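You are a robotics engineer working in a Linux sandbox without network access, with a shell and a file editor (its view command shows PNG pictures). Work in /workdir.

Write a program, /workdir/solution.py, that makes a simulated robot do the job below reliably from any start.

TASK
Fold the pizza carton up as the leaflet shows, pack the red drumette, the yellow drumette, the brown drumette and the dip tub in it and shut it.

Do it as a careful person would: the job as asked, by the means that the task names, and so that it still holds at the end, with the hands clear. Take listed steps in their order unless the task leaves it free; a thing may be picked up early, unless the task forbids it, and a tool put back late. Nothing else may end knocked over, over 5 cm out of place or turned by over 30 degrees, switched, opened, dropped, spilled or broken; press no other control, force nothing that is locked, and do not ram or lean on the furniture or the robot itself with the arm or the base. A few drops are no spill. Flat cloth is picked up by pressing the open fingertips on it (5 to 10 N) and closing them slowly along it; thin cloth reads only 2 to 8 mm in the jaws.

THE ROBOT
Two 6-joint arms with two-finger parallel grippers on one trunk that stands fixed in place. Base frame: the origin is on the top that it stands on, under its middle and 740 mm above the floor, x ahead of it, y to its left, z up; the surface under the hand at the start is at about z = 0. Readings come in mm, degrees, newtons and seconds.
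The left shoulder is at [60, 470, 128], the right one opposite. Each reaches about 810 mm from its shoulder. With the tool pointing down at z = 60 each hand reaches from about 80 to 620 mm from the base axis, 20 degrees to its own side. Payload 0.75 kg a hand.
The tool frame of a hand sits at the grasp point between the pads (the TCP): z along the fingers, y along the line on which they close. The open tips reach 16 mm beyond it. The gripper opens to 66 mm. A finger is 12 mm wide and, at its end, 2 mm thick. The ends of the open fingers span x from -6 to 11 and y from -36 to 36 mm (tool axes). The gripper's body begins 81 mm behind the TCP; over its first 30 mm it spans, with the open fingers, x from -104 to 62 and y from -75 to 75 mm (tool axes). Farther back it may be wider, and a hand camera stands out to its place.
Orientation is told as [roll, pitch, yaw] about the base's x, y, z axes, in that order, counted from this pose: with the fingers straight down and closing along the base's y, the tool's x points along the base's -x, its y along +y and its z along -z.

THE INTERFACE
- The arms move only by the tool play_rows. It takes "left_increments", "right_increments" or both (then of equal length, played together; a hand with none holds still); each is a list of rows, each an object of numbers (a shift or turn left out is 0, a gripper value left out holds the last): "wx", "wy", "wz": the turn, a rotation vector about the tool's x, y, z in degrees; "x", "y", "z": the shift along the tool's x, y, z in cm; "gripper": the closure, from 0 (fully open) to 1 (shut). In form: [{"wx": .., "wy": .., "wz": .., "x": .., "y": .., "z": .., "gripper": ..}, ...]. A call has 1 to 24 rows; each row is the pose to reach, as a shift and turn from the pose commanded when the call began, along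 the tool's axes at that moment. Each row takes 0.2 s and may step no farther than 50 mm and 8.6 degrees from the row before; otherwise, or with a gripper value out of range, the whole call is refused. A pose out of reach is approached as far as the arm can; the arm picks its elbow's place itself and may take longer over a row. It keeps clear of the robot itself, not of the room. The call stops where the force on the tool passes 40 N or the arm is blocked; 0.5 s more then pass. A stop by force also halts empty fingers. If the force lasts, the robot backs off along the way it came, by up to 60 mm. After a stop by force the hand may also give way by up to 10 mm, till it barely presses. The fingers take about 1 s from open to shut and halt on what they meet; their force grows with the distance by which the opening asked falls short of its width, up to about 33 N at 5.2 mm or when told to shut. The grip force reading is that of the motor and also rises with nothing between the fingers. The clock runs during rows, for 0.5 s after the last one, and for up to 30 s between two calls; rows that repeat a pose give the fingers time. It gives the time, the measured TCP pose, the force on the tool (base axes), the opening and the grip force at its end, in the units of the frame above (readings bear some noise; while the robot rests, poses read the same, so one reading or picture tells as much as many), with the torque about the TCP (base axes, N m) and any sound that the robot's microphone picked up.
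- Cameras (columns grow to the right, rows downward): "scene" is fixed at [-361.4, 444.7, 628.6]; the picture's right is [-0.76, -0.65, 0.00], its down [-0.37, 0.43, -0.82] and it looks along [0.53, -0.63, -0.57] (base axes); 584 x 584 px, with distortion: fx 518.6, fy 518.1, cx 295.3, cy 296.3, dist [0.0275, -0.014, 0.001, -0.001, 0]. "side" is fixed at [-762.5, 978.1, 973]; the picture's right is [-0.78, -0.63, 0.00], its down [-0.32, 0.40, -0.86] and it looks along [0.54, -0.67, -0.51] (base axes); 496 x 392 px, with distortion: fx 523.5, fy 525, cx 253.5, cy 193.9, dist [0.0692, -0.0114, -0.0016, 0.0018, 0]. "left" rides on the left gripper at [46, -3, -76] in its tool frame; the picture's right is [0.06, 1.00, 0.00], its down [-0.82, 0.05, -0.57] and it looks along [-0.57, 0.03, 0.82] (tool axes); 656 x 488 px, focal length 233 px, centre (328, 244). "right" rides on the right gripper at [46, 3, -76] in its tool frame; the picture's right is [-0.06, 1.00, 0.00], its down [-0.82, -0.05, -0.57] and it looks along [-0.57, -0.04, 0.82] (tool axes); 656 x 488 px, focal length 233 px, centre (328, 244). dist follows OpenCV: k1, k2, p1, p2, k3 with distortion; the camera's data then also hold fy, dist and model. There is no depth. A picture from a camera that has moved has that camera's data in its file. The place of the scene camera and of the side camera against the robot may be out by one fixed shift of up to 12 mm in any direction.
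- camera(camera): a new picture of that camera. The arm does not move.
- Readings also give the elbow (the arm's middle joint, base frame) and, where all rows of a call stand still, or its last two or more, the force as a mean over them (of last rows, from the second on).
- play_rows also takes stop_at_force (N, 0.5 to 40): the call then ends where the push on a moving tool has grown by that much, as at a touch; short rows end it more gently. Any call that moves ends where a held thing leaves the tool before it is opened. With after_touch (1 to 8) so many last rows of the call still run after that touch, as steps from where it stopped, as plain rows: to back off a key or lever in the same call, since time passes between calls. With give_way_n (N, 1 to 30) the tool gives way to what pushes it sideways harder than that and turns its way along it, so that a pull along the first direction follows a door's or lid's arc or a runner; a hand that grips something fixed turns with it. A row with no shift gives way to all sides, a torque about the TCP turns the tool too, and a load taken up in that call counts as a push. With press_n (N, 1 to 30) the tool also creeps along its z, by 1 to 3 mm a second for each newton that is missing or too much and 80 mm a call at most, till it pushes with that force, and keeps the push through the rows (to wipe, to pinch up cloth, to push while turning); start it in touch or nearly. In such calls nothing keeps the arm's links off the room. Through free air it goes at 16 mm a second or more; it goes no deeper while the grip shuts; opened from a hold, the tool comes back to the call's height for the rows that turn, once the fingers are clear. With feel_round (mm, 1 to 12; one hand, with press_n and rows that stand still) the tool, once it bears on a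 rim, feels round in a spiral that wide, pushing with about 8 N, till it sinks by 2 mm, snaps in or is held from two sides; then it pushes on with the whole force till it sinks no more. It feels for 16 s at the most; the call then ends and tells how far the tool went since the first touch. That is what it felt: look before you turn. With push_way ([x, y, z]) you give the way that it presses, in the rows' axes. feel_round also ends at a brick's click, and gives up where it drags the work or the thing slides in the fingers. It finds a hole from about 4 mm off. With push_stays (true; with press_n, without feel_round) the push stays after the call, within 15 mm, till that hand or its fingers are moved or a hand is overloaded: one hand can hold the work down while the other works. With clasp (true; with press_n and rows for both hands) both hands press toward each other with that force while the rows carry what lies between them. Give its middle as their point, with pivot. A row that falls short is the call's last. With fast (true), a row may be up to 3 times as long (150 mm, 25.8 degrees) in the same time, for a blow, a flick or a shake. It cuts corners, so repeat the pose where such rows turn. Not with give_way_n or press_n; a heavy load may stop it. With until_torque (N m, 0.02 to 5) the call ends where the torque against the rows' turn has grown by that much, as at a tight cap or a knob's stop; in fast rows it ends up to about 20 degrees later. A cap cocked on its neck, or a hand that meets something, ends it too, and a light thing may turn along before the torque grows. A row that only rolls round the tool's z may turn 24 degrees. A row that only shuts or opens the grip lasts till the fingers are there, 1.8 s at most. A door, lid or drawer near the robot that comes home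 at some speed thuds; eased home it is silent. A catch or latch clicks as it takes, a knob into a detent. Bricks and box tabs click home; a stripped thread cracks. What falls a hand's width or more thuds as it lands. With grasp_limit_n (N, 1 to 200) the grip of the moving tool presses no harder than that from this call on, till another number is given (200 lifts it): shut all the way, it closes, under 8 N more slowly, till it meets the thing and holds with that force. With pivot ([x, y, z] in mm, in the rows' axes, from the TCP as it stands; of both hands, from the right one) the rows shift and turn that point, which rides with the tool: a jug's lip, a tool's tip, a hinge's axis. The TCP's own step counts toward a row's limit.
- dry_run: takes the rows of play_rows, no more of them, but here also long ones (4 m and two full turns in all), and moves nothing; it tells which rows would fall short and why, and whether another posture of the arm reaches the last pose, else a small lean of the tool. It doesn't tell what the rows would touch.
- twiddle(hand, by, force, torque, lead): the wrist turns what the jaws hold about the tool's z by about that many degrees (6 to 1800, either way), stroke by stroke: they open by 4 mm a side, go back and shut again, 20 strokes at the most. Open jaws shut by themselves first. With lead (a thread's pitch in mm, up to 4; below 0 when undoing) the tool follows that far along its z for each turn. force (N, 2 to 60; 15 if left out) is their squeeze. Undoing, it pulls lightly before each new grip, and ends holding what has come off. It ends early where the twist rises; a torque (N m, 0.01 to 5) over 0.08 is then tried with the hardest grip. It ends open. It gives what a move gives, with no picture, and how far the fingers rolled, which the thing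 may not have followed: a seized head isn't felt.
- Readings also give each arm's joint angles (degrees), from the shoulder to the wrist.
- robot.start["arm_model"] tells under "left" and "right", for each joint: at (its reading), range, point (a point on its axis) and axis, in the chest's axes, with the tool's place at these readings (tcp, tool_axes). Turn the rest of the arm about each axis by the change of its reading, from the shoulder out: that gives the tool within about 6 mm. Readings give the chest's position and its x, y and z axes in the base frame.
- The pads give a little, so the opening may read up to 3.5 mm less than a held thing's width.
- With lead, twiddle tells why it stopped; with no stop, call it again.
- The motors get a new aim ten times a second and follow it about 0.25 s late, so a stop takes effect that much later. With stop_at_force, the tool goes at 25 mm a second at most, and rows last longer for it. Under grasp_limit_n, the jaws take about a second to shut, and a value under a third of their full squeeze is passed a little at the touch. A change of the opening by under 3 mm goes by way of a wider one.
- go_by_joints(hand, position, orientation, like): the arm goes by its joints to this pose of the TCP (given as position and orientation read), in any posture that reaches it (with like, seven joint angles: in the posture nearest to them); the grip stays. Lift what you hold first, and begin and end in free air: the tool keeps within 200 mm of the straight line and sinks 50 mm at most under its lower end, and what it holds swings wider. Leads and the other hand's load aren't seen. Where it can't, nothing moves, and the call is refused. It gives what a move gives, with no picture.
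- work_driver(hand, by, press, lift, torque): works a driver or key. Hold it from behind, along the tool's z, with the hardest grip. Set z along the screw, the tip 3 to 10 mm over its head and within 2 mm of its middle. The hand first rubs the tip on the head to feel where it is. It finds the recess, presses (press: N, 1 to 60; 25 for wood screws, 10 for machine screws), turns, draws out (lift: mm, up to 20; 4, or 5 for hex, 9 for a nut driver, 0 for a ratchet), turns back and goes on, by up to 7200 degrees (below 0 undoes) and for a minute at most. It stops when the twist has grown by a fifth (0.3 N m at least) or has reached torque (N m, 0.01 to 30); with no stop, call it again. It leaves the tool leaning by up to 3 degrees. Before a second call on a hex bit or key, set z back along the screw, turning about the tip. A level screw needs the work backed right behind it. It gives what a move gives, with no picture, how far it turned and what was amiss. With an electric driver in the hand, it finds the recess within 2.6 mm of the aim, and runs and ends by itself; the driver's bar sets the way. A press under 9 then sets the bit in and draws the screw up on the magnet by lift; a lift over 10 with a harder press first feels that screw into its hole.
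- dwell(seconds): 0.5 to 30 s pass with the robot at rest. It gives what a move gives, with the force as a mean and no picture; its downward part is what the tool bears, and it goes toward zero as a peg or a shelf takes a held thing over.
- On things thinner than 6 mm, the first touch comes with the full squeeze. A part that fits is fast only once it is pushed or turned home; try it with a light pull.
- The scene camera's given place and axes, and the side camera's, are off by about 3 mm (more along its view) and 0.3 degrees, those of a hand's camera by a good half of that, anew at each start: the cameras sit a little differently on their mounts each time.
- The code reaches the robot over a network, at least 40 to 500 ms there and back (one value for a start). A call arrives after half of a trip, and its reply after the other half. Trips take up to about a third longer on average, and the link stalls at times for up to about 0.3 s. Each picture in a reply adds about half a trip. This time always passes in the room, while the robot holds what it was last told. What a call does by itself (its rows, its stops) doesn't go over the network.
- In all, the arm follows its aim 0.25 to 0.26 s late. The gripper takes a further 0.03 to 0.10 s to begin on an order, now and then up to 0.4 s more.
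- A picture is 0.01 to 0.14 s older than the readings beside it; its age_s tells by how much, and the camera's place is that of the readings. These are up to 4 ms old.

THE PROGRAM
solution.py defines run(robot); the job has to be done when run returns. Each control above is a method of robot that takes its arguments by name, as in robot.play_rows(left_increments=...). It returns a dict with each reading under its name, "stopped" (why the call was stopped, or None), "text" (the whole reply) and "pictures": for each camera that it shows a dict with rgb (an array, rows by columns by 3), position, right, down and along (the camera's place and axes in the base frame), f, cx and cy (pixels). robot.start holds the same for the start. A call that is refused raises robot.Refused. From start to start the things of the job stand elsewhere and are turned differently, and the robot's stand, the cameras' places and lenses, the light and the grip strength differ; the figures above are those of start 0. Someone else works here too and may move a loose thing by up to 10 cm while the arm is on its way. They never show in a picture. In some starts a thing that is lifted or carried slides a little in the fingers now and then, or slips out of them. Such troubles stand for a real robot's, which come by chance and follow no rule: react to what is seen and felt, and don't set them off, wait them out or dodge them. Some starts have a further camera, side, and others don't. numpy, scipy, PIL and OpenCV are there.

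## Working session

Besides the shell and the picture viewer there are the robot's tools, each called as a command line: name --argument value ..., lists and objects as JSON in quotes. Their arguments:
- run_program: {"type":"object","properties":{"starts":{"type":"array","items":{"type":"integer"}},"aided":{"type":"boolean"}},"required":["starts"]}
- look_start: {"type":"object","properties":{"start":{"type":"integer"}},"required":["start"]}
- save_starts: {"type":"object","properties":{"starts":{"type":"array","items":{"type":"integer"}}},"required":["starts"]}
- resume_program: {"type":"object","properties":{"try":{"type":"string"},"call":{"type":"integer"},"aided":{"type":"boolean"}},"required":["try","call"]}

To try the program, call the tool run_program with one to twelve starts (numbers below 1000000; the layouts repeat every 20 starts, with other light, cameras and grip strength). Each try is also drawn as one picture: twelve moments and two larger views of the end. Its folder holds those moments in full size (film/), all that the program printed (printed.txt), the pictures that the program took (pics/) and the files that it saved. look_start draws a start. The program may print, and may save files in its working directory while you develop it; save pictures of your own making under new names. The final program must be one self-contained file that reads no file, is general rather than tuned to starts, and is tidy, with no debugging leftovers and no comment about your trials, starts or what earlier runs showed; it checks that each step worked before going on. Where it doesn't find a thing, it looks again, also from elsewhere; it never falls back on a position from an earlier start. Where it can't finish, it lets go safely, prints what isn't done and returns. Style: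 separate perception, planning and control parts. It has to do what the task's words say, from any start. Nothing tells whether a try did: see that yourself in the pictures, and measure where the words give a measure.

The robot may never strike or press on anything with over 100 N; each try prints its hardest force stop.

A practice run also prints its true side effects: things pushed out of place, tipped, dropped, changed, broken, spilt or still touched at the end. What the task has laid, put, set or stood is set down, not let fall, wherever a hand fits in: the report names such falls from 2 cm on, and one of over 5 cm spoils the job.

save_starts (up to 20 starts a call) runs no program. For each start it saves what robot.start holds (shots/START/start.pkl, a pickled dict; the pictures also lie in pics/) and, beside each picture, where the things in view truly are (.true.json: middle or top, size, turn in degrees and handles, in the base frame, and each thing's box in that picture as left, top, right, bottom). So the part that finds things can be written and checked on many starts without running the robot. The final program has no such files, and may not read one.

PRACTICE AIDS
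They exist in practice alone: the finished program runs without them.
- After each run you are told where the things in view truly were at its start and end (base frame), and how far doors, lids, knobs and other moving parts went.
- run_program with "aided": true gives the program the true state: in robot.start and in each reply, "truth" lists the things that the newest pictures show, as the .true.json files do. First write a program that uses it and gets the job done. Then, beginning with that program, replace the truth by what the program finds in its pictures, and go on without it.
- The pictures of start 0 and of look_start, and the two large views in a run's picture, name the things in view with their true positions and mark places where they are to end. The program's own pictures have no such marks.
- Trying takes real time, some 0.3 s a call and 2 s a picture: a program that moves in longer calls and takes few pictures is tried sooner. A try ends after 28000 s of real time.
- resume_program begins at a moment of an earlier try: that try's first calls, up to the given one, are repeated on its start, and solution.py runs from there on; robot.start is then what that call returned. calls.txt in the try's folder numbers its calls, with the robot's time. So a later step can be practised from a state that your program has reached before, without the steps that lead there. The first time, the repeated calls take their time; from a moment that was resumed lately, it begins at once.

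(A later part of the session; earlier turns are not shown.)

```bash
cd /workdir && cat p/a_geo.py p/b_model.py
```

```text
"""Folds the pizza carton, packs the three drumettes and the dip tub in it and shuts it.

Parts: geometry, models (arm and carton), perception, planning, control, skills, the job.
Lengths are in mm, angles in degrees, forces in N; poses are 4x4 matrices.
"""
import itertools
from typing import Callable, NamedTuple

import cv2
import numpy as np
from scipy import ndimage, sparse
from scipy.sparse import csgraph
from scipy.spatial.transform import Rotation

# ======================================================================================
# Geometry
# ======================================================================================

inv = np.linalg.inv
norm = np.linalg.norm
X, Y, Z = np.eye(3)


def sin(deg):
    return np.sin(np.radians(deg))


def cos(deg):
    return np.cos(np.radians(deg))


def atan2(y, x):
    return np.degrees(np.arctan2(y, x))


def wrap(deg):
    return (deg + 180.0) % 360.0 - 180.0


def turn(axis, deg):
    """Rotation matrix about an axis; an array of angles gives an array of matrices."""
    k = np.asarray(axis, float) / norm(axis)
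    cross = np.array([[0, -k[2], k[1]], [k[2], 0, -k[0]], [-k[1], k[0], 0]])
    deg = np.asarray(deg, float)[..., None, None]
    return np.eye(3) + sin(deg) * cross + (1 - cos(deg)) * cross @ cross


def rotvec(rot):
    return Rotation.from_matrix(rot).as_rotvec(degrees=True)


def from_rotvec(vec):
    return Rotation.from_rotvec(vec, degrees=True).as_matrix()


def pose(point=(0, 0, 0), rot=np.eye(3)):
    point = np.asarray(point, float)
    out = np.zeros(np.broadcast_shapes(point.shape[:-1], rot.shape[:-2]) + (4, 4))
    out[..., :3, :3], out[..., :3, 3], out[..., 3, 3] = rot, point, 1
    return out


def flat_pose(place):
    """Pose of a thing on the table from its (x, y, yaw)."""
    place = np.asarray(place, float)
    return pose(place * [1, 1, 0], turn(Z, place[..., 2]))


def apply(frame, points):
    points = np.asarray(points, float)
    if points.ndim == 1:
        return frame[..., :3, :3] @ points + frame[..., :3, 3]
    return points @ np.swapaxes(frame[..., :3, :3], -1, -2) + frame[..., None, :3, 3]


def shifted(frame, shift):
    return pose(shift) @ frame


def blend(a, b, share):
    rot = a[:3, :3] @ from_rotvec(rotvec(a[:3, :3].T @ b[:3, :3]) * share)
    return pose(a[:3, 3] + (b[:3, 3] - a[:3, 3]) * share, rot)


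class Trouble(Exception):
    """A step did not work out."""


# ======================================================================================
# Models: the arms
# ======================================================================================

HANDS = ("left", "right")
OTHER = {"left": "right", "right": "left"}
MIRROR = {"left": -1.0, "right": 1.0}
SHOULDER = {"left": np.array([60, 470, 127.9]), "right": np.array([60, -470, 127.9])}
UPPER_ARM, FOREARM, HAND_LENGTH, ELBOW_KINK = 305.9, 300.0, 199.7, 11.31
JOINT_RANGE = np.array([[-175, 175], [-104, 70], [2, 178], [-175, 175], [8, 126], [-175, 175.0]])
WRIST_TO_TOOL = turn(Y, 90)
TOOL_DOWN = np.diag([-1.0, 1.0, -1.0])
FULL_OPENING = 66.0
FINGERTIP = np.array([3.0, 0.0, 15.5])

# Balls (x, y, z, radius in the tool frame) that cover the gripper, the open fingers first.
FINGER_BALLS = 4
GRIPPER_BALLS = np.array([
    [3, -34, 8, 8], [3, 34, 8, 8], [0, -40, -32, 22], [0, 40, -32, 22],
    [-20, -64, -86, 14], [-20, 64, -86, 14], [16, -64, -86, 14], [16, 64, -86, 14],
    [0, -36, -75, 28], [0, 36, -75, 28], [52, 0, -82, 14], [-82, 0, -120, 34], [-8, 0, -120, 40],
    [0, 0, -160, 38], [0, 0, -200, 38]], float)


def arm_chain(hand, q):
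    """Tool pose, and a point on and the direction of each joint's axis."""
    side, shoulder = MIRROR[hand], SHOULDER[hand]
    waist = turn(Z, side * q[0])
    elbow = shoulder + waist @ turn(Y, q[1] + ELBOW_KINK) @ (UPPER_ARM * Z)
    fore = waist @ turn(Y, q[1] + q[2] - 90)
    wrist = elbow + fore @ (FOREARM * X)
    rolled = fore @ turn(X, side * q[3])
    pitched = rolled @ turn(Y, q[4])
    end = pitched @ turn(X, side * q[5])
    tool = pose(wrist + end @ (HAND_LENGTH * X), end @ WRIST_TO_TOOL)
    points = np.array([shoulder, shoulder, elbow, wrist, wrist, wrist])
    axes = np.array([side * Z, waist[:, 1], waist[:, 1], side * fore[:, 0], rolled[:, 1], side * pitched[:, 0]])
    return tool, points, axes


def tool_pose(hand, q):
    return arm_chain(hand, q)[0]


def joints_for(hand, tool):
    """Joint angles (elbow up) for any array of tool poses; NaN where out of reach."""
    side = MIRROR[hand]
    end = tool[..., :3, :3] @ WRIST_TO_TOOL.T
    wrist = tool[..., :3, 3] - end[..., 0] * HAND_LENGTH - SHOULDER[hand]
    waist = atan2(wrist[..., 1], wrist[..., 0])
    out, height, span = np.hypot(wrist[..., 0], wrist[..., 1]), wrist[..., 2], norm(wrist, axis=-1)
    bend = (UPPER_ARM ** 2 + span ** 2 - FOREARM ** 2) / (2 * UPPER_ARM * span)
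    upper = atan2(out, height) - np.degrees(np.arccos(np.where(np.abs(bend) < 0.995, bend, np.nan)))
    slope = atan2(UPPER_ARM * cos(upper) - height, out - UPPER_ARM * sin(upper))
    m = np.swapaxes(turn(Z, waist) @ turn(Y, slope), -1, -2) @ end
    return np.stack([side * waist, upper - ELBOW_KINK, slope + 90 - upper + ELBOW_KINK,
                     side * atan2(m[..., 1, 0], -m[..., 2, 0]), np.degrees(np.arccos(np.clip(m[..., 0, 0], -1, 1))),
                     side * atan2(m[..., 0, 1], m[..., 0, 2])], -1)


def joint_margin(q):
    """Degrees left to the nearest joint limit."""
    return np.nan_to_num(np.minimum(q - JOINT_RANGE[:, 0], JOINT_RANGE[:, 1] - q).min(-1), nan=-99.0)


def arm_balls(hand, tool, q):
    """Middles and radii of balls that cover the gripper, the forearm and the elbow."""
    heading, upper = MIRROR[hand] * q[..., 0], q[..., 1] + ELBOW_KINK
    elbow = SHOULDER[hand] + UPPER_ARM * np.stack([cos(heading) * sin(upper), sin(heading) * sin(upper), cos(upper)], -1)
    gripper = apply(tool, GRIPPER_BALLS[:, :3])
    wrist = gripper[..., -1:, :]
    forearm = wrist + (elbow[..., None, :] - wrist) * np.array([0.2, 0.4, 0.6, 0.8, 1.0])[:, None]
    return np.concatenate([gripper, forearm], -2), np.r_[GRIPPER_BALLS[:, 3], np.full(5, 36.0)]


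def joint_lag(hand, q, way):
    """How far the soft joints rest behind their aim: sag, and friction against their last way."""
    tool, points, axes = arm_chain(hand, q)
    masses = ((points[2], 0.5, 2), (points[3], 0.5, 3), ((points[3] + tool[:3, 3]) / 2, 1.0, 6))
    load = np.array([sum(mass * np.cross(at - points[j], -Z) @ axes[j] for at, mass, joints in masses if j < joints)
                     for j in range(6)]) / 600
    friction = np.array([0.17, 0.37, 0.18, 0.13, 0.24, 0.23]) + np.array([0, 0.54, 0.34, 0, 0, 0]) * np.abs(load)
    return np.array([0, -1, -0.5, -2.5, -0.7, 0]) * load + way * friction


def joint_spring(hand, q, force, at):
    """How far the joints' aim has to lead for the tool's point `at` to exert a force."""
    tool, points, axes = arm_chain(hand, q)
    torque = (np.cross((apply(tool, at) - points) / 1000, force) * axes).sum(1)
    return np.array([0.44, 0.21, 0.22, 0.55, 0.25, 2.2]) * torque


def pointing(yaw, lean=0.0, towards=0.0):
    """Tool pointing down and turned by yaw, with its body leaning to the heading `towards`."""
    return turn(Z, towards) @ turn(Y, lean) @ turn(Z, yaw - towards) @ TOOL_DOWN


def with_tip_at(point, rot, sideways=0.0):
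    """Tool pose that puts the fingertips' middle (or a point beside it, along y) at a point."""
    return pose(np.asarray(point, float) - rot @ (FINGERTIP + sideways * Y), rot)


# ======================================================================================
# Models: the carton
# ======================================================================================
# Its frame lies on the table under the middle of the bottom, y towards the lid. A panel is
# given by its parent, a point on its crease, the way it points when flat, and its outline.

CARD = 3.0


def _band(half_width, y0, y1):
    return [(-half_width, y0), (half_width, y0), (half_width, y1), (-half_width, y1)]


def _panels():
    panels = {
        "bottom": (None, (0, 0), 0, _band(91.5, -86.5, 86.5)),
        "front wall": ("bottom", (0, -86.5), -90, _band(91.5, -134.5, -86.5)),
        "wall top": ("front wall", (0, -134.5), -90, _band(88, -141.2, -134.5)),
        "inner wall": ("wall top", (0, -141.2), -90, _band(88, -186.5, -141.2)),
        "back wall": ("bottom", (0, 86.5), 90, _band(91.5, 86.5, 134.5)),
        "lid": ("back wall", (0, 134.5), 90, _band(86.5, 134.5, 298.3)),
        "flap": ("lid", (0, 298.3), 90, [(-82, 298.3), (82, 298.3), (71, 336), (-71, 336)]),
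    }
    for name, sign in (("right", 1), ("left", -1)):
        for part, parent, crease, heading, outline in (
                ("side", "bottom", (91.5, 0), 0, [(91.5, -83.2), (139.5, -83.2), (139.5, 83.2), (91.5, 83.2)]),
                ("front ear", f"{name} side", (116, -83.2), -90,
                 [(94.5, -83.2), (138.5, -83.2), (138.5, -121), (129, -142), (94.5, -142)]),
                ("back ear", f"{name} side", (116, 83.2), 90,
                 [(94.5, 83.2), (138.5, 83.2), (138.5, 119), (129, 138.5), (94.5, 138.5)]),
                ("wing", "lid", (86.5, 232), 0, [(86.5, 141), (98, 146), (112, 162), (124, 186), (124, 278), (86.5, 294)])):
            panels[f"{name} {part}"] = (parent, (sign * crease[0], crease[1]), heading if heading or sign > 0 else 180,
                                        [(sign * x, y) for x, y in outline])
    return {name: dict(parent=parent, crease=flat_pose([*crease, heading]), outline=np.array(outline, float))
            for name, (parent, crease, heading, outline) in panels.items()}


PANELS = _panels()
PANEL_WIDTH = {"left side": 48.0, "right side": 48.0, "left wing": 37.5, "right wing": 37.5, "flap": 37.7,
               "inner wall": 45.3}


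def panel_frames(angles):
    """For each panel, the pose that takes its points from the flat blank to the folded one."""
    frames = {}
    for name, panel in PANELS.items():
        hinge = shifted(panel["crease"], CARD / 2 * Z)
        fold = hinge @ pose(rot=turn(-Y, angles.get(name, 0.0))) @ inv(hinge)
        frames[name] = frames[panel["parent"]] @ fold if panel["parent"] else np.eye(4)
    return frames


def carton_points(*shapes):
    """Points spread over the carton, in its frame, as it is folded in any of these shapes."""
    points = []
    for frames in map(panel_frames, shapes):
        for name, panel in PANELS.items():
            corners = np.c_[panel["outline"], np.full(len(panel["outline"]), CARD / 2)]
            rim = np.vstack([np.linspace(a, b, int(np.ceil(norm(a - b) / 24)), endpoint=False)
                             for a, b in zip(corners, np.roll(corners, 1, 0))])
            shares = (1.0, 0.7, 0.35) if name == "lid" else (1.0,)
            points += [apply(frames[name], rim * share + corners.mean(0) * (1 - share)) for share in shares]
    points = np.vstack(points)
    return points[np.unique(np.round(points / 9), axis=0, return_index=True)[1]]


def springs_back_to(folded):
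    """The angle that a crease keeps after it was folded this far."""
    return max(0.0, 0.62 * (folded - 12.0))
```

```bash
cd /workdir && cat p/c_state.py p/d_plan.py
```

```text
# ======================================================================================
# Perception: what is known of the arms' errors and of the carton's place
# ======================================================================================


def read_tool(reply, hand):
    rot = Rotation.from_euler("xyz", reply[f"{hand}_orientation"], degrees=True).as_matrix()
    return pose(reply[f"{hand}_position"], rot @ TOOL_DOWN)


def read_camera(picture):
    axes = np.c_[picture["right"], picture["down"], picture["along"]]
    return pose(picture["position"], Rotation.from_matrix(axes).as_matrix())


class Estimate:
    """Kalman filter over each arm's errors (joint offsets, camera shift, base shift) and the carton's place."""

    ARM_SPREAD = [0.5, 0.4, 0.4, 2.5, 0.7, 3.0, 1.2, 1.2, 1.5, 2.0, 2.0, 1.0]
    PLACE = slice(24, 27)

    def __init__(self, start):
        self.mount = {hand: inv(read_tool(start, hand)) @ read_camera(start["pictures"][hand]) for hand in HANDS}
        self.x = np.zeros(27)
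        self.cov = np.diag(np.array(self.ARM_SPREAD * 2 + [30.0, 30.0, 10.0]) ** 2)
        self.angles = dict.fromkeys(PANELS, 0.0)

    @property
    def place(self):
        return self.x[self.PLACE].copy()

    @property
    def carton(self):
        return flat_pose(self.place)

    def errors(self, hand, x=None):
        first = 12 * HANDS.index(hand)
        return np.split((self.x if x is None else x)[first:first + 12], [6, 9])

    def tool(self, hand, q, x=None):
        """True pose of the tool at these joint readings."""
        offsets, _, base = self.errors(hand, x)
        return shifted(tool_pose(hand, q + offsets), base)

    def joints(self, hand, tool):
        """Joint readings at which the tool truly has this pose."""
        offsets, _, base = self.errors(hand)
        return joints_for(hand, shifted(tool, -base)) - offsets

    def camera(self, hand, q, x=None):
        return self.tool(hand, q, x) @ shifted(self.mount[hand], self.errors(hand, x)[1])

    def move_carton(self, place, mm, deg):
        """The carton is thought to have gone to this place, give or take so much."""
        self.x[self.PLACE] = place
        self.cov[self.PLACE, self.PLACE] += np.diag([mm, mm, deg]) ** 2

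    def update(self, slopes, miss, noise):
        spread = slopes @ self.cov @ slopes.T + noise
        gain = self.cov @ slopes.T @ inv(spread)
        self.x = self.x + gain @ miss
        self.cov = self.cov - gain @ spread @ gain.T

    def touch(self, hand, q, tip, level):
        """Takes in that a fingertip rests at this height. Tells by how much it was thought to be higher."""
        def height(x):
            return apply(self.tool(hand, q, x), tip)[2]
        slopes = np.array([[(height(self.x + 0.01 * way) - height(self.x)) / 0.01 for way in np.eye(len(self.x))]])
        miss = height(self.x) - level
        base_height = 12 * HANDS.index(hand) + 11
        self.cov[base_height, base_height] += 1.0
        self.update(slopes, np.array([-miss]), np.array([[0.04]]))
        return miss


# ======================================================================================
# Planning: room for the carton and the arms
# ======================================================================================
# A solid is a function that gives the distance of points from it.


def upright(outside, top):
    def gap(points):
        out, above = outside(points[..., :2]), points[..., 2] - top
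        return np.hypot(np.maximum(out, 0), np.maximum(above, 0)) + np.minimum(np.maximum(out, above), 0)
    return gap


def post(middle, radius, top):
    return upright(lambda xy: np.hypot(xy[..., 0] - middle[0], xy[..., 1] - middle[1]) - radius, top)


def block(place, size):
    back = inv(flat_pose(place))

    def outside(xy):
        over = np.abs(xy @ back[:2, :2].T + back[:2, 3]) - np.array(size[:2]) / 2
        return np.hypot(*np.moveaxis(np.maximum(over, 0), -1, 0)) + np.minimum(over.max(-1), 0)
    return upright(outside, size[2])


def easel(place, size):
    """A block whose face slopes back, along its y, from its foot to its top."""
    box, frame = block(place, size), flat_pose(place)
    normal = frame[:3, :3] @ [0, -size[2], size[1]] / np.hypot(size[1], size[2])
    foot = apply(frame, [0, -size[1] / 2, 0])
    return lambda points: np.maximum(box(points), (points - foot) @ normal)


TRUNK = [post((0, 0), 52, 45), post((0, 0), 36, 100), post((0, 0), 20, 900)]
ARM_FEET = [solid for at in SHOULDER.values()
            for solid in (post(at, 108, 75), post(at, 62, 170), block((-50, at[1], 0), (190, 204, 75)))]
TABLE_EDGE = -45.0
AT_EASE = {"joint": 12.0, "gap": 16.0}


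class Option(NamedTuple):
    """A way for one hand to do a step: its telling tool poses as a function of the carton's poses."""
    hand: str
    tools: Callable
    how: object = None
    cost: float = 0.0


def fixed_to_carton(hand, tools, how=None, cost=0.0):
    return Option(hand, lambda cartons: cartons[..., None, :, :] @ np.array(tools), how, cost)


def leaning_home(hand, tips, yaw, lean, how=None, cost=0.0):
    """Fingertips at points of the carton, the tool turned and leaning with respect to the way to its shoulder."""
    def tools(cartons):
        points = apply(cartons, tips)
        way = SHOULDER[hand] - points.mean(-2)
        heading = atan2(way[..., 1], way[..., 0])
        rot = pointing(heading + 180 + yaw, lean, heading)[..., None, :, :]
        return pose(points - rot @ FINGERTIP, rot)
    return Option(hand, tools, how, cost + lean)


class Need(NamedTuple):
    """What a step needs: room for the carton's points, one of the options and, if any, one of the helpers."""
    points: np.ndarray
    options: list
    helpers: list = None


class Plan(NamedTuple):
    way: np.ndarray  # the carton's places, from where it is to where the step is done
    option: Option
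    helper: Option
    ease: float


def ball_gap(a, b):
    """Least gap between two sets of balls."""
    (middles_a, radii_a), (middles_b, radii_b) = a, b
    apart = norm(middles_a[..., :, None, :] - middles_b[..., None, :, :], axis=-1)
    return (apart - radii_a[:, None] - radii_b).min((-1, -2))


class Room:
    """The things on the table that the carton and the arms have to keep clear of."""

    def __init__(self):
        self.things = {}

    def gap(self, points, but=()):
        solids = TRUNK + ARM_FEET + [solid for name, solid in self.things.items() if name not in but]
        return np.min([solid(points) for solid in solids], 0)

    def carton_gap(self, cartons, points):
        """Flat card slides under the robot's feet, but not under loose things."""
        gaps = [np.full(cartons.shape[:-2], 99.0)]
        gaps += [solid(apply(cartons, points)).min(-1) for solid in self.things.values()]
        raised = points[points[:, 2] > 2 * CARD]
        if len(raised):
            gaps += [solid(apply(cartons, raised)).min(-1) for solid in TRUNK + ARM_FEET]
        return np.min(gaps, 0)

    def ease(self, hand, tools, but=()):
        """1 where an arm takes a row of poses with room to spare; under 0 where it can't."""
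        q = joints_for(hand, tools)
        ease = np.minimum(joint_margin(q).min(-1) / AT_EASE["joint"], 1.0)
        ease[np.abs(np.diff(q, axis=-2)).max((-1, -2), initial=0) > 120] = -1
        some = ease > 0
        middles, radii = arm_balls(hand, tools[some], q[some])
        gaps = (self.gap(middles, but) - radii).min((-1, -2), initial=99)
        over_table = middles[..., :2, 0].min((-1, -2), initial=99) - TABLE_EDGE
        ease[some] = np.minimum(ease[some], np.minimum(gaps, over_table) / AT_EASE["gap"])
        return ease

    def best(self, need, places, costs, least):
        """(cost, place's number, option, helper, ease) of the cheapest way to meet a need at one of these places."""
        cartons = flat_pose(places)
        room = np.minimum(self.carton_gap(cartons, need.points) / AT_EASE["gap"], 1.0)
        usable = np.nonzero(room >= least)[0]
        cartons, room = cartons[usable], room[usable]

        def rate(options):
            ease = np.minimum([self.ease(option.hand, option.tools(cartons)) for option in options], room)
            price = np.array([[option.cost] for option in options]) + 250 * (1 - ease)
            return ease, np.where(ease >= least, price, np.inf)

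        if not len(usable):
            return None
        ease, price = rate(need.options)
        price = price + costs[usable]
        if not need.helpers:
            i, n = np.unravel_index(price.argmin(), price.shape)
            return (price[i, n], usable[n], need.options[i], None, ease[i, n]) if price[i, n] < np.inf else None
        helper_ease, helper_price = rate(need.helpers)
        found = None
        for n in np.argsort(price.min(0) + helper_price.min(0))[:60]:
            pairs = price[:, n, None] + helper_price[None, :, n]
            if pairs.min() >= (found[0] if found else np.inf):
                break
            working = {i: _balls(need.options[i], cartons[n]) for i in np.nonzero(price[:, n] < np.inf)[0]}
            helping = {j: _balls(need.helpers[j], cartons[n]) for j in np.nonzero(helper_price[:, n] < np.inf)[0]}
            for i, j in zip(*np.unravel_index(np.argsort(pairs, axis=None), pairs.shape)):
                if pairs[i, j] >= (found[0] if found else np.inf):
                    break
                if need.options[i].hand != need.helpers[j].hand:
                    apart = min(ball_gap(working[i], helping[j]) / (2 * AT_EASE["gap"]), 1.0)
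                    total = pairs[i, j] + 250 * (1 - apart)
                    if apart >= least and total < (found[0] if found else np.inf):
                        found = (total, usable[n], need.options[i], need.helpers[j], min(ease[i, n], helper_ease[j, n], apart))
        return found

    def _ways(self, place, points, turnable):
        """A lattice of places round the carton, with the cost of getting to each and the place before it."""
        axes = [place[0] + 15 * np.arange(-22, 23), place[1] + 15 * np.arange(-30, 31),
                place[2] + 10 * (np.arange(-14, 15) if turnable else np.zeros(1))]
        axes = [axis[((axis >= low) & (axis <= high)) | (np.abs(axis - at) <= max(low - at, at - high) + 0.1)]
                for axis, at, (low, high) in zip(axes, place, ((20, 340), (-330, 150), (-999, 999)))]
        places = np.stack(np.meshgrid(*axes, indexing="ij"), -1)
        number = np.arange(places[..., 0].size).reshape(places.shape[:3])
        places = places.reshape(-1, 3)
        here = norm(places - place, axis=1).argmin()
        gap = np.concatenate([self.carton_gap(flat_pose(part), points) for part in np.array_split(places, 20)])
        toll = np.where(gap >= min(6.0, gap[here] - 0.5), 15 * (1 + np.clip(20 - gap, 0, 30) / 5), np.inf)
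        a = np.concatenate([np.delete(number, -1, axis).ravel() for axis in range(3)])
        b = np.concatenate([np.delete(number, 0, axis).ravel() for axis in range(3)])
        free = np.isfinite(toll[a] + toll[b])
        graph = sparse.coo_matrix((np.maximum(toll[a], toll[b])[free], (a[free], b[free])), (len(places),) * 2)
        return (places, *csgraph.dijkstra(graph, directed=False, indices=here, return_predecessors=True))

    def plan(self, need, place, points, turnable):
        """Where and how a step is best done; None if nowhere."""
        found = self.best(need, place[None], np.zeros(1), 0.55)
        if found:
            return Plan(place[None], *found[2:])
        places, costs, before = self._ways(place, points, turnable)
        order = np.argsort(costs)[:np.isfinite(costs).sum()]
        for least in (0.75, 0.3):
            for batch in np.array_split(order, max(1, len(order) // 400)):
                if found and found[0] < 0.3 * costs[batch[0]] + 40:
                    break
                better = self.best(need, places[batch], 0.3 * costs[batch], least)
                if better and (not found or better[0] < found[0]):
                    found = (better[0], batch[better[1]], *better[2:])
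            if found:
                way = [found[1]]
                while before[way[0]] >= 0:
                    way.insert(0, before[way[0]])
                return Plan(places[way], *found[2:])
        return None

    def leg(self, way, points, holds):
        """The longest straight move along a way that one of the holds can make: (places, hold)."""
        least = min(8.0, self.carton_gap(flat_pose(way), points).min() - 0.5)
        for end in way[:0:-1]:
            places = np.linspace(way[0], end, int(norm((end - way[0]) * [1, 1, 3]) / 12) + 2)
            cartons = flat_pose(places)
            if self.carton_gap(cartons, points).min() >= least:
                eases = [self.ease(hold.hand, hold.tools(cartons).reshape(1, -1, 4, 4))[0] for hold in holds]
                prices = [hold.cost + 250 * (1 - ease) if ease > 0.4 else np.inf for hold, ease in zip(holds, eases)]
                if min(prices) < np.inf:
                    return places, holds[int(np.argmin(prices))]
        raise Trouble("no hand can move the carton")

    def route(self, hand, start, goal, balls, but=()):
        """Joint angles that lead an arm from start to goal, clear of everything and of these balls."""
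        def gaps(qs):
            middles, radii = arm_balls(hand, np.array([tool_pose(hand, q) for q in qs]), qs)
            free = np.minimum(self.gap(middles, but), middles[..., 2]) - radii
            return np.minimum(free.min(-1), ball_gap((middles, radii), balls))

        def gap(route):
            corners = [start, *route]
            return gaps(np.vstack([np.linspace(a, b, int(np.abs(b - a)[:3].max() / 2 + np.abs(b - a)[3:].max() / 6) + 2)
                                   for a, b in zip(corners, corners[1:])])).min()

        def raised(q, height):
            for back in (0, 40, 90):
                tool = tool_pose(hand, q)
                home = (SHOULDER[hand] - tool[:3, 3]) * [1, 1, 0]
                higher = joints_for(hand, shifted(tool, height * Z + back * home / norm(home)))
                if joint_margin(higher) > 4:
                    return higher
            return q + [0, -height / 8, 0, 0, 0, 0]

        wanted = min(25.0, gaps(np.array([start, goal])).min() - 2)
        routes = [[goal]] + [[raised(start, height), raised(goal, height), goal] for height in (50, 110, 190)]
        for height in (60, 150):
            a, b = raised(start, height), raised(goal, height)
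            for tucked in ([-10, 75, 60], [-35, 85, 90]):
                a2, b2 = (np.r_[q[0], tucked[:2], 0, tucked[2], q[5]] for q in (a, b))
                routes += [[a, (a2 + b2) / 2, b, goal], [a, a2, b2, b, goal]]
        found = []
        for route in routes:
            found.append(gap(route))
            if found[-1] >= wanted:
                return route
        if max(found) > min(5.0, wanted - 4):
            return routes[int(np.argmax(found))]
        raise Trouble(f"no free way for the {hand} hand")


def _balls(option, carton):
    tools = option.tools(carton)
    middles, radii = arm_balls(option.hand, tools, joints_for(option.hand, tools))
    return middles.reshape(-1, 3), np.tile(radii, len(tools))
```

```bash
cd /workdir && cat p/e_arms.py p/f_move.py
```

```text
# ======================================================================================
# Control: the arms
# ======================================================================================


class Step(NamedTuple):
    """A pose, an opening and a downward push to go to; what is None stays as it is."""
    pose: np.ndarray = None
    opening: float = None
    push: float = None
    speed: float = 25.0  # mm a row
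    spin: float = 6.0  # degrees a row


def rows_between(a, b, speed, spin):
    """How many rows it takes from one pose to another."""
    way = max(norm(b[:3, 3] - a[:3, 3]) / speed, norm(rotvec(a[:3, :3].T @ b[:3, :3])) / spin)
    return max(1, int(np.ceil(way - 1e-6)))


class Arm:
    """What an arm was last told."""

    def __init__(self, hand, reply):
        self.told = read_tool(reply, hand)
        self.q = joints_for(hand, self.told)
        self.way = np.zeros(6)
        self.opening = FULL_OPENING
        self.push = 0.0
        self.bearing = 0.0  # the finger that carries the push: -1, 1, or 0 for both
        self.anchored = False


class Arms:
    """Moves the tools along true poses: allows for the arms' errors, their sag, friction and give."""

    def __init__(self, robot, estimate):
        self.robot, self.estimate, self.reply = robot, estimate, robot.start
        self.arm = {hand: Arm(hand, robot.start) for hand in HANDS}
        self.heard = []

    def reading(self, hand, what):
        return self.reply[f"{hand}_{what}"]

    def joints(self, hand):
        return joints_for(hand, read_tool(self.reply, hand))

    def tool(self, hand):
        return self.estimate.tool(hand, self.joints(hand))

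    def goal(self, hand):
        return self.estimate.tool(hand, self.arm[hand].q)

    def anchor(self, hand):
        """Rows count from the pose last commanded; a move by joints makes that pose a known one."""
        arm = self.arm[hand]
        arm.way = np.zeros(6)
        aim = arm.q + joint_lag(hand, arm.q, arm.way)
        arm.told = tool_pose(hand, aim)
        angles = Rotation.from_matrix(arm.told[:3, :3] @ TOOL_DOWN).as_euler("xyz", degrees=True)
        self.reply = self.robot.go_by_joints(hand=hand, position=arm.told[:3, 3].tolist(), orientation=angles.tolist(),
                                             like=np.insert(aim, 2, 0.0).tolist())
        arm.anchored = True

    def _samples(self, hand, steps):
        """(tool pose, opening, push) for each row."""
        arm, rows = self.arm[hand], []
        last = (self.goal(hand), arm.opening, arm.push)
        for step in steps:
            goal = tuple(old if new is None else new for old, new in zip(last, step))
            count = max(rows_between(last[0], goal[0], step.speed, step.spin),
                        int(np.ceil(max((goal[2] - last[2]) / 6, (last[2] - goal[2]) / 12))))
            for share in np.arange(1, count + 1) / count:
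                opening = last[1] + (goal[1] - last[1]) * share if goal[1] > 0 else 0.0
                rows.append((blend(last[0], goal[0], share), opening, last[2] + (goal[2] - last[2]) * share))
            last = goal
        return rows

    def _aims(self, hand, samples):
        """(pose to command, opening) for each row, from what the arm was last told on."""
        arm = self.arm[hand]
        aims = [(arm.told, arm.opening)]
        for tool, opening, push in samples:
            q = self.estimate.joints(hand, tool)
            arm.way = np.clip(arm.way + (q - arm.q) / 0.15, -1, 1)
            width = opening if opening > 0 else self.reading(hand, "opening")
            give = joint_spring(hand, q, -push * Z, FINGERTIP + arm.bearing * width / 2 * Y)
            arm.told = tool_pose(hand, q + joint_lag(hand, q, arm.way) + give)
            arm.q, arm.opening, arm.push = q, opening, push
            aims.append((arm.told, opening))
        return aims

    @staticmethod
    def _rows(aims):
        rows = []
        for (_, before), (tool, opening) in zip(aims, aims[1:]):
            change = inv(aims[0][0]) @ tool
            row = dict(zip(("wx", "wy", "wz", "x", "y", "z"), np.r_[rotvec(change[:3, :3]), change[:3, 3] / 10].tolist()))
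            if abs(opening - before) > 1e-6:
                row["gripper"] = float(np.clip(1 - opening / FULL_OPENING, 0, 1))
            rows.append(row)
        return rows

    def move(self, paths, **options):
        """Plays {hand: steps} together. Tells why it was stopped, or None."""
        samples = {hand: self._samples(hand, steps) for hand, steps in paths.items()}
        count = max(map(len, samples.values()))
        for hand, rows in samples.items():
            rows += rows[-1:] * (count - len(rows))
            if joint_margin(self.estimate.joints(hand, np.array([row[0] for row in rows]))).min() < 0.5:
                raise Trouble(f"the {hand} hand can't reach")
        aims = {hand: self._aims(hand, rows) for hand, rows in samples.items()}
        for i in range(count, 0, -1):
            parts = max(rows_between(rows[i - 1][0], rows[i][0], 48, 8.3) for rows in aims.values())
            for rows in aims.values():
                rows[i:i] = [(blend(rows[i - 1][0], rows[i][0], k / parts), rows[i][1]) for k in range(1, parts)]
        for first in range(0, len(aims[next(iter(aims))]) - 1, 24):
            rows = {f"{hand}_increments": self._rows(aims[hand][first:first + 25]) for hand in paths}
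            self.reply = self.robot.play_rows(**rows, **options)
            self.note()
            if self.reply["stopped"]:
                for hand in paths:
                    arm = self.arm[hand]
                    arm.told, arm.q, arm.push, arm.anchored = read_tool(self.reply, hand), self.joints(hand), 0.0, False
                return self.reply["stopped"]
        return None

    def fingertip(self, hand):
        """The tip that carries the push, in the tool's frame."""
        return FINGERTIP + self.arm[hand].bearing * self.reading(hand, "opening") / 2 * Y

    def land(self, hand, steps, level):
        """Ends these steps with a light touch on a surface at this height, and learns the arm's error from it."""
        for push in (5.0, 9.0, 13.0, 17.0, 21.0, 25.0):
            self.move({hand: steps + [Step(push=push), Step()]})
            if self.reading(hand, "wrist_force")[2] > 5.5:
                return self.estimate.touch(hand, self.joints(hand), self.fingertip(hand), level)
            steps = []
        raise Trouble(f"the {hand} hand finds nothing to rest on")

    def push_for(self, hand, force):
        """The push to ask for next, so that the hand comes to press with this force."""
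        return max(0.0, self.arm[hand].push + np.clip(0.6 * (force - self.reading(hand, "wrist_force")[2]), -9, 9))

    def bear(self, hand, force):
        """Presses down where the hand rests, with about this force."""
        for _ in range(6):
            if abs(self.reading(hand, "wrist_force")[2] - force) < 3:
                return
            self.move({hand: [Step(push=self.push_for(hand, force)), Step()]})

    def note(self):
        pass

    def follow(self, hand, route, opening=None):
        """Goes through free air through these poses, straight in the joints' space."""
        if not self.arm[hand].anchored:
            self.anchor(hand)
        steps, last = [], self.arm[hand].q
        for q in (self.estimate.joints(hand, tool) for tool in route):
            for count in itertools.count(1):
                tools = [self.estimate.tool(hand, between) for between in np.linspace(last, q, count + 1)]
                if all(rows_between(a, b, 38, 7.2) == 1 for a, b in zip(tools, tools[1:])):
                    break
            steps += [Step(tool, opening, speed=45, spin=8) for tool in tools[1:]]
            last = q
        return self.move({hand: steps})


# ======================================================================================
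# Skills: getting about, and moving the carton
# ======================================================================================

PARKING = {"left": pose((210, 330, 270), pointing(-40)), "right": pose((230, -620, 330), pointing(-40))}
SIDES = ("right side", "left side")


def crease_frame(name, angles, along=0.0):
    """On a panel's crease, at the underside of its parent: x across the crease, z to the inside."""
    return panel_frames(angles)[PANELS[name]["parent"]] @ PANELS[name]["crease"] @ pose(along * Y)


def astride(frame, flip, angle, depth, sway=0.0):
    """Fingers on both sides of a panel at this angle, their tips so far from its crease."""
    panel = frame @ pose(CARD / 2 * Z, turn(-Y, angle - 90))
    return panel @ with_tip_at(depth * Z, turn(X, sway) @ pointing(90 * flip))


class Worker:
    """The two arms and the eyes in their room."""

    def __init__(self, arms, eyes, room):
        self.arms, self.eyes, self.room, self.estimate = arms, eyes, room, arms.estimate
        self.angles = self.estimate.angles
        self.parked = dict.fromkeys(HANDS, False)

    def move(self, hand, steps, **options):
        return self.arms.move({hand: steps}, **options)

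    def reach(self, hand, tool, opening=None, but=()):
        """Takes a hand through free air to a pose."""
        other = OTHER[hand]
        middles, radii = arm_balls(other, self.arms.goal(other), self.arms.arm[other].q)
        card = apply(self.estimate.carton, carton_points(self.angles))
        balls = np.vstack([middles, card]), np.r_[radii + 10, np.full(len(card), 4.0)]
        goal = joints_for(hand, tool)
        if joint_margin(goal) < 1:
            raise Trouble(f"the {hand} hand can't reach")
        route = self.room.route(hand, joints_for(hand, self.arms.goal(hand)), goal, balls, but)
        self.parked[hand] = False
        if self.arms.follow(hand, [tool_pose(hand, q) for q in route], opening):
            raise Trouble(f"the {hand} hand was stopped on its way")

    def park(self, hand):
        if not self.parked[hand]:
            self.reach(hand, PARKING[hand])
            self.parked[hand] = True

    def rise(self, hand, height=70.0, opening=None):
        self.move(hand, [Step(push=0), Step(shifted(self.arms.goal(hand), height * Z), opening)], grasp_limit_n=200)

    def rests(self, spots):
        """Ways to rest the fingertips on flat card, at any of these spots."""
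        return [leaning_home(hand, [(x, y, CARD + 75), (x, y, CARD)], yaw, lean, "rest")
                for hand in HANDS for x, y in spots for yaw in (-90, 0, 90)
                for lean in ((0, 20, 35) if hand == "left" else (0, 20))]

    def flat_spots(self):
        spots = [(0, 0), (-35, -35), (35, -35), (-35, 35), (35, 35)]
        if max(self.angles[name] for name in ("front wall", "wall top", "inner wall")) < 5:
            spots += [(-55, -165), (55, -165), (0, -120)]
        if self.angles["back wall"] < 5:
            spots += [(0, 190)]
        return spots

    def clear_of_carton(self, option, shape):
        """Whether the gripper's body stays off the carton, as it lies now and is folded so."""
        middles = apply(option.tools(self.estimate.carton), GRIPPER_BALLS[FINGER_BALLS:, :3])
        card = apply(self.estimate.carton, carton_points(shape))
        return ball_gap((middles, GRIPPER_BALLS[FINGER_BALLS:, 3]), (card, np.zeros(len(card)))).min() > 3

    def holds(self):
        """A standing side is a handle; till there is one, the blank is slid with the fingertips."""
        holds = []
        for name in SIDES:
            if self.angles[name] > 55:
                for hand, flip, along, sway in itertools.product(HANDS, (1, -1), (0, -45, 45), (0, -25, 25)):
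                    frame, angle = crease_frame(name, self.angles, along), min(self.angles[name] + 8, 90)
                    tools = [astride(frame, flip, angle, depth, sway) for depth in (85, 24)]
                    holds.append(fixed_to_carton(hand, tools, "grip", abs(sway) + abs(along) / 3))
        return [hold for hold in holds or self.rests(self.flat_spots()) if self.clear_of_carton(hold, self.angles)]

    def rest_on(self, option, force, spread=12):
        """Puts the fingertips down on the card and presses."""
        hand, (above, down) = option.hand, option.tools(self.estimate.carton)
        self.reach(hand, above, spread)
        self.arms.arm[hand].bearing = 0
        self.arms.land(hand, [Step(shifted(down, 9 * Z)), Step(down, speed=3)], CARD)
        self.move(hand, [Step(down, push=0.6 * force)])
        self.arms.bear(hand, force)

    def slide(self, places, hold):
        """Moves the carton over the table, through these places."""
        hand, tools = hold.hand, hold.tools(flat_pose(places))
        self.park(OTHER[hand])
        if hold.how == "rest":
            self.rest_on(hold, 12)
            self.move(hand, [Step(tool, speed=14) for tool in tools[1:, 1]] + [Step()])
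            self.rise(hand)
        else:
            self.reach(hand, tools[0, 0], 34)
            self.eyes.check(hand)
            now = hold.tools(self.estimate.carton)
            self.move(hand, [Step(now[0]), Step(now[1], speed=12), Step(opening=0), Step()], grasp_limit_n=200)
            self.move(hand, [Step(tool, speed=14, spin=4) for tool in tools[1:, 1]] + [Step()])
            self.move(hand, [Step(opening=26), Step(tools[-1, 0], speed=15)])
        self.eyes.expect(places[-1], 5, 3)
        self.eyes.check(hand)

    def prepare(self, need):
        """Brings the carton to where a step can be done, and tells how."""
        for _ in range(8):
            points, holds = carton_points(self.angles), self.holds()
            plan = self.room.plan(need, self.estimate.place, points, holds[0].how == "grip")
            if plan is None:
                raise Trouble("there is no room for the next step")
            if len(plan.way) == 1:
                if plan.helper is None:
                    self.park(OTHER[plan.option.hand])
                return plan
            self.slide(*self.room.leg(plan.way, points, holds))
        raise Trouble("the carton doesn't come to where it is needed")
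```

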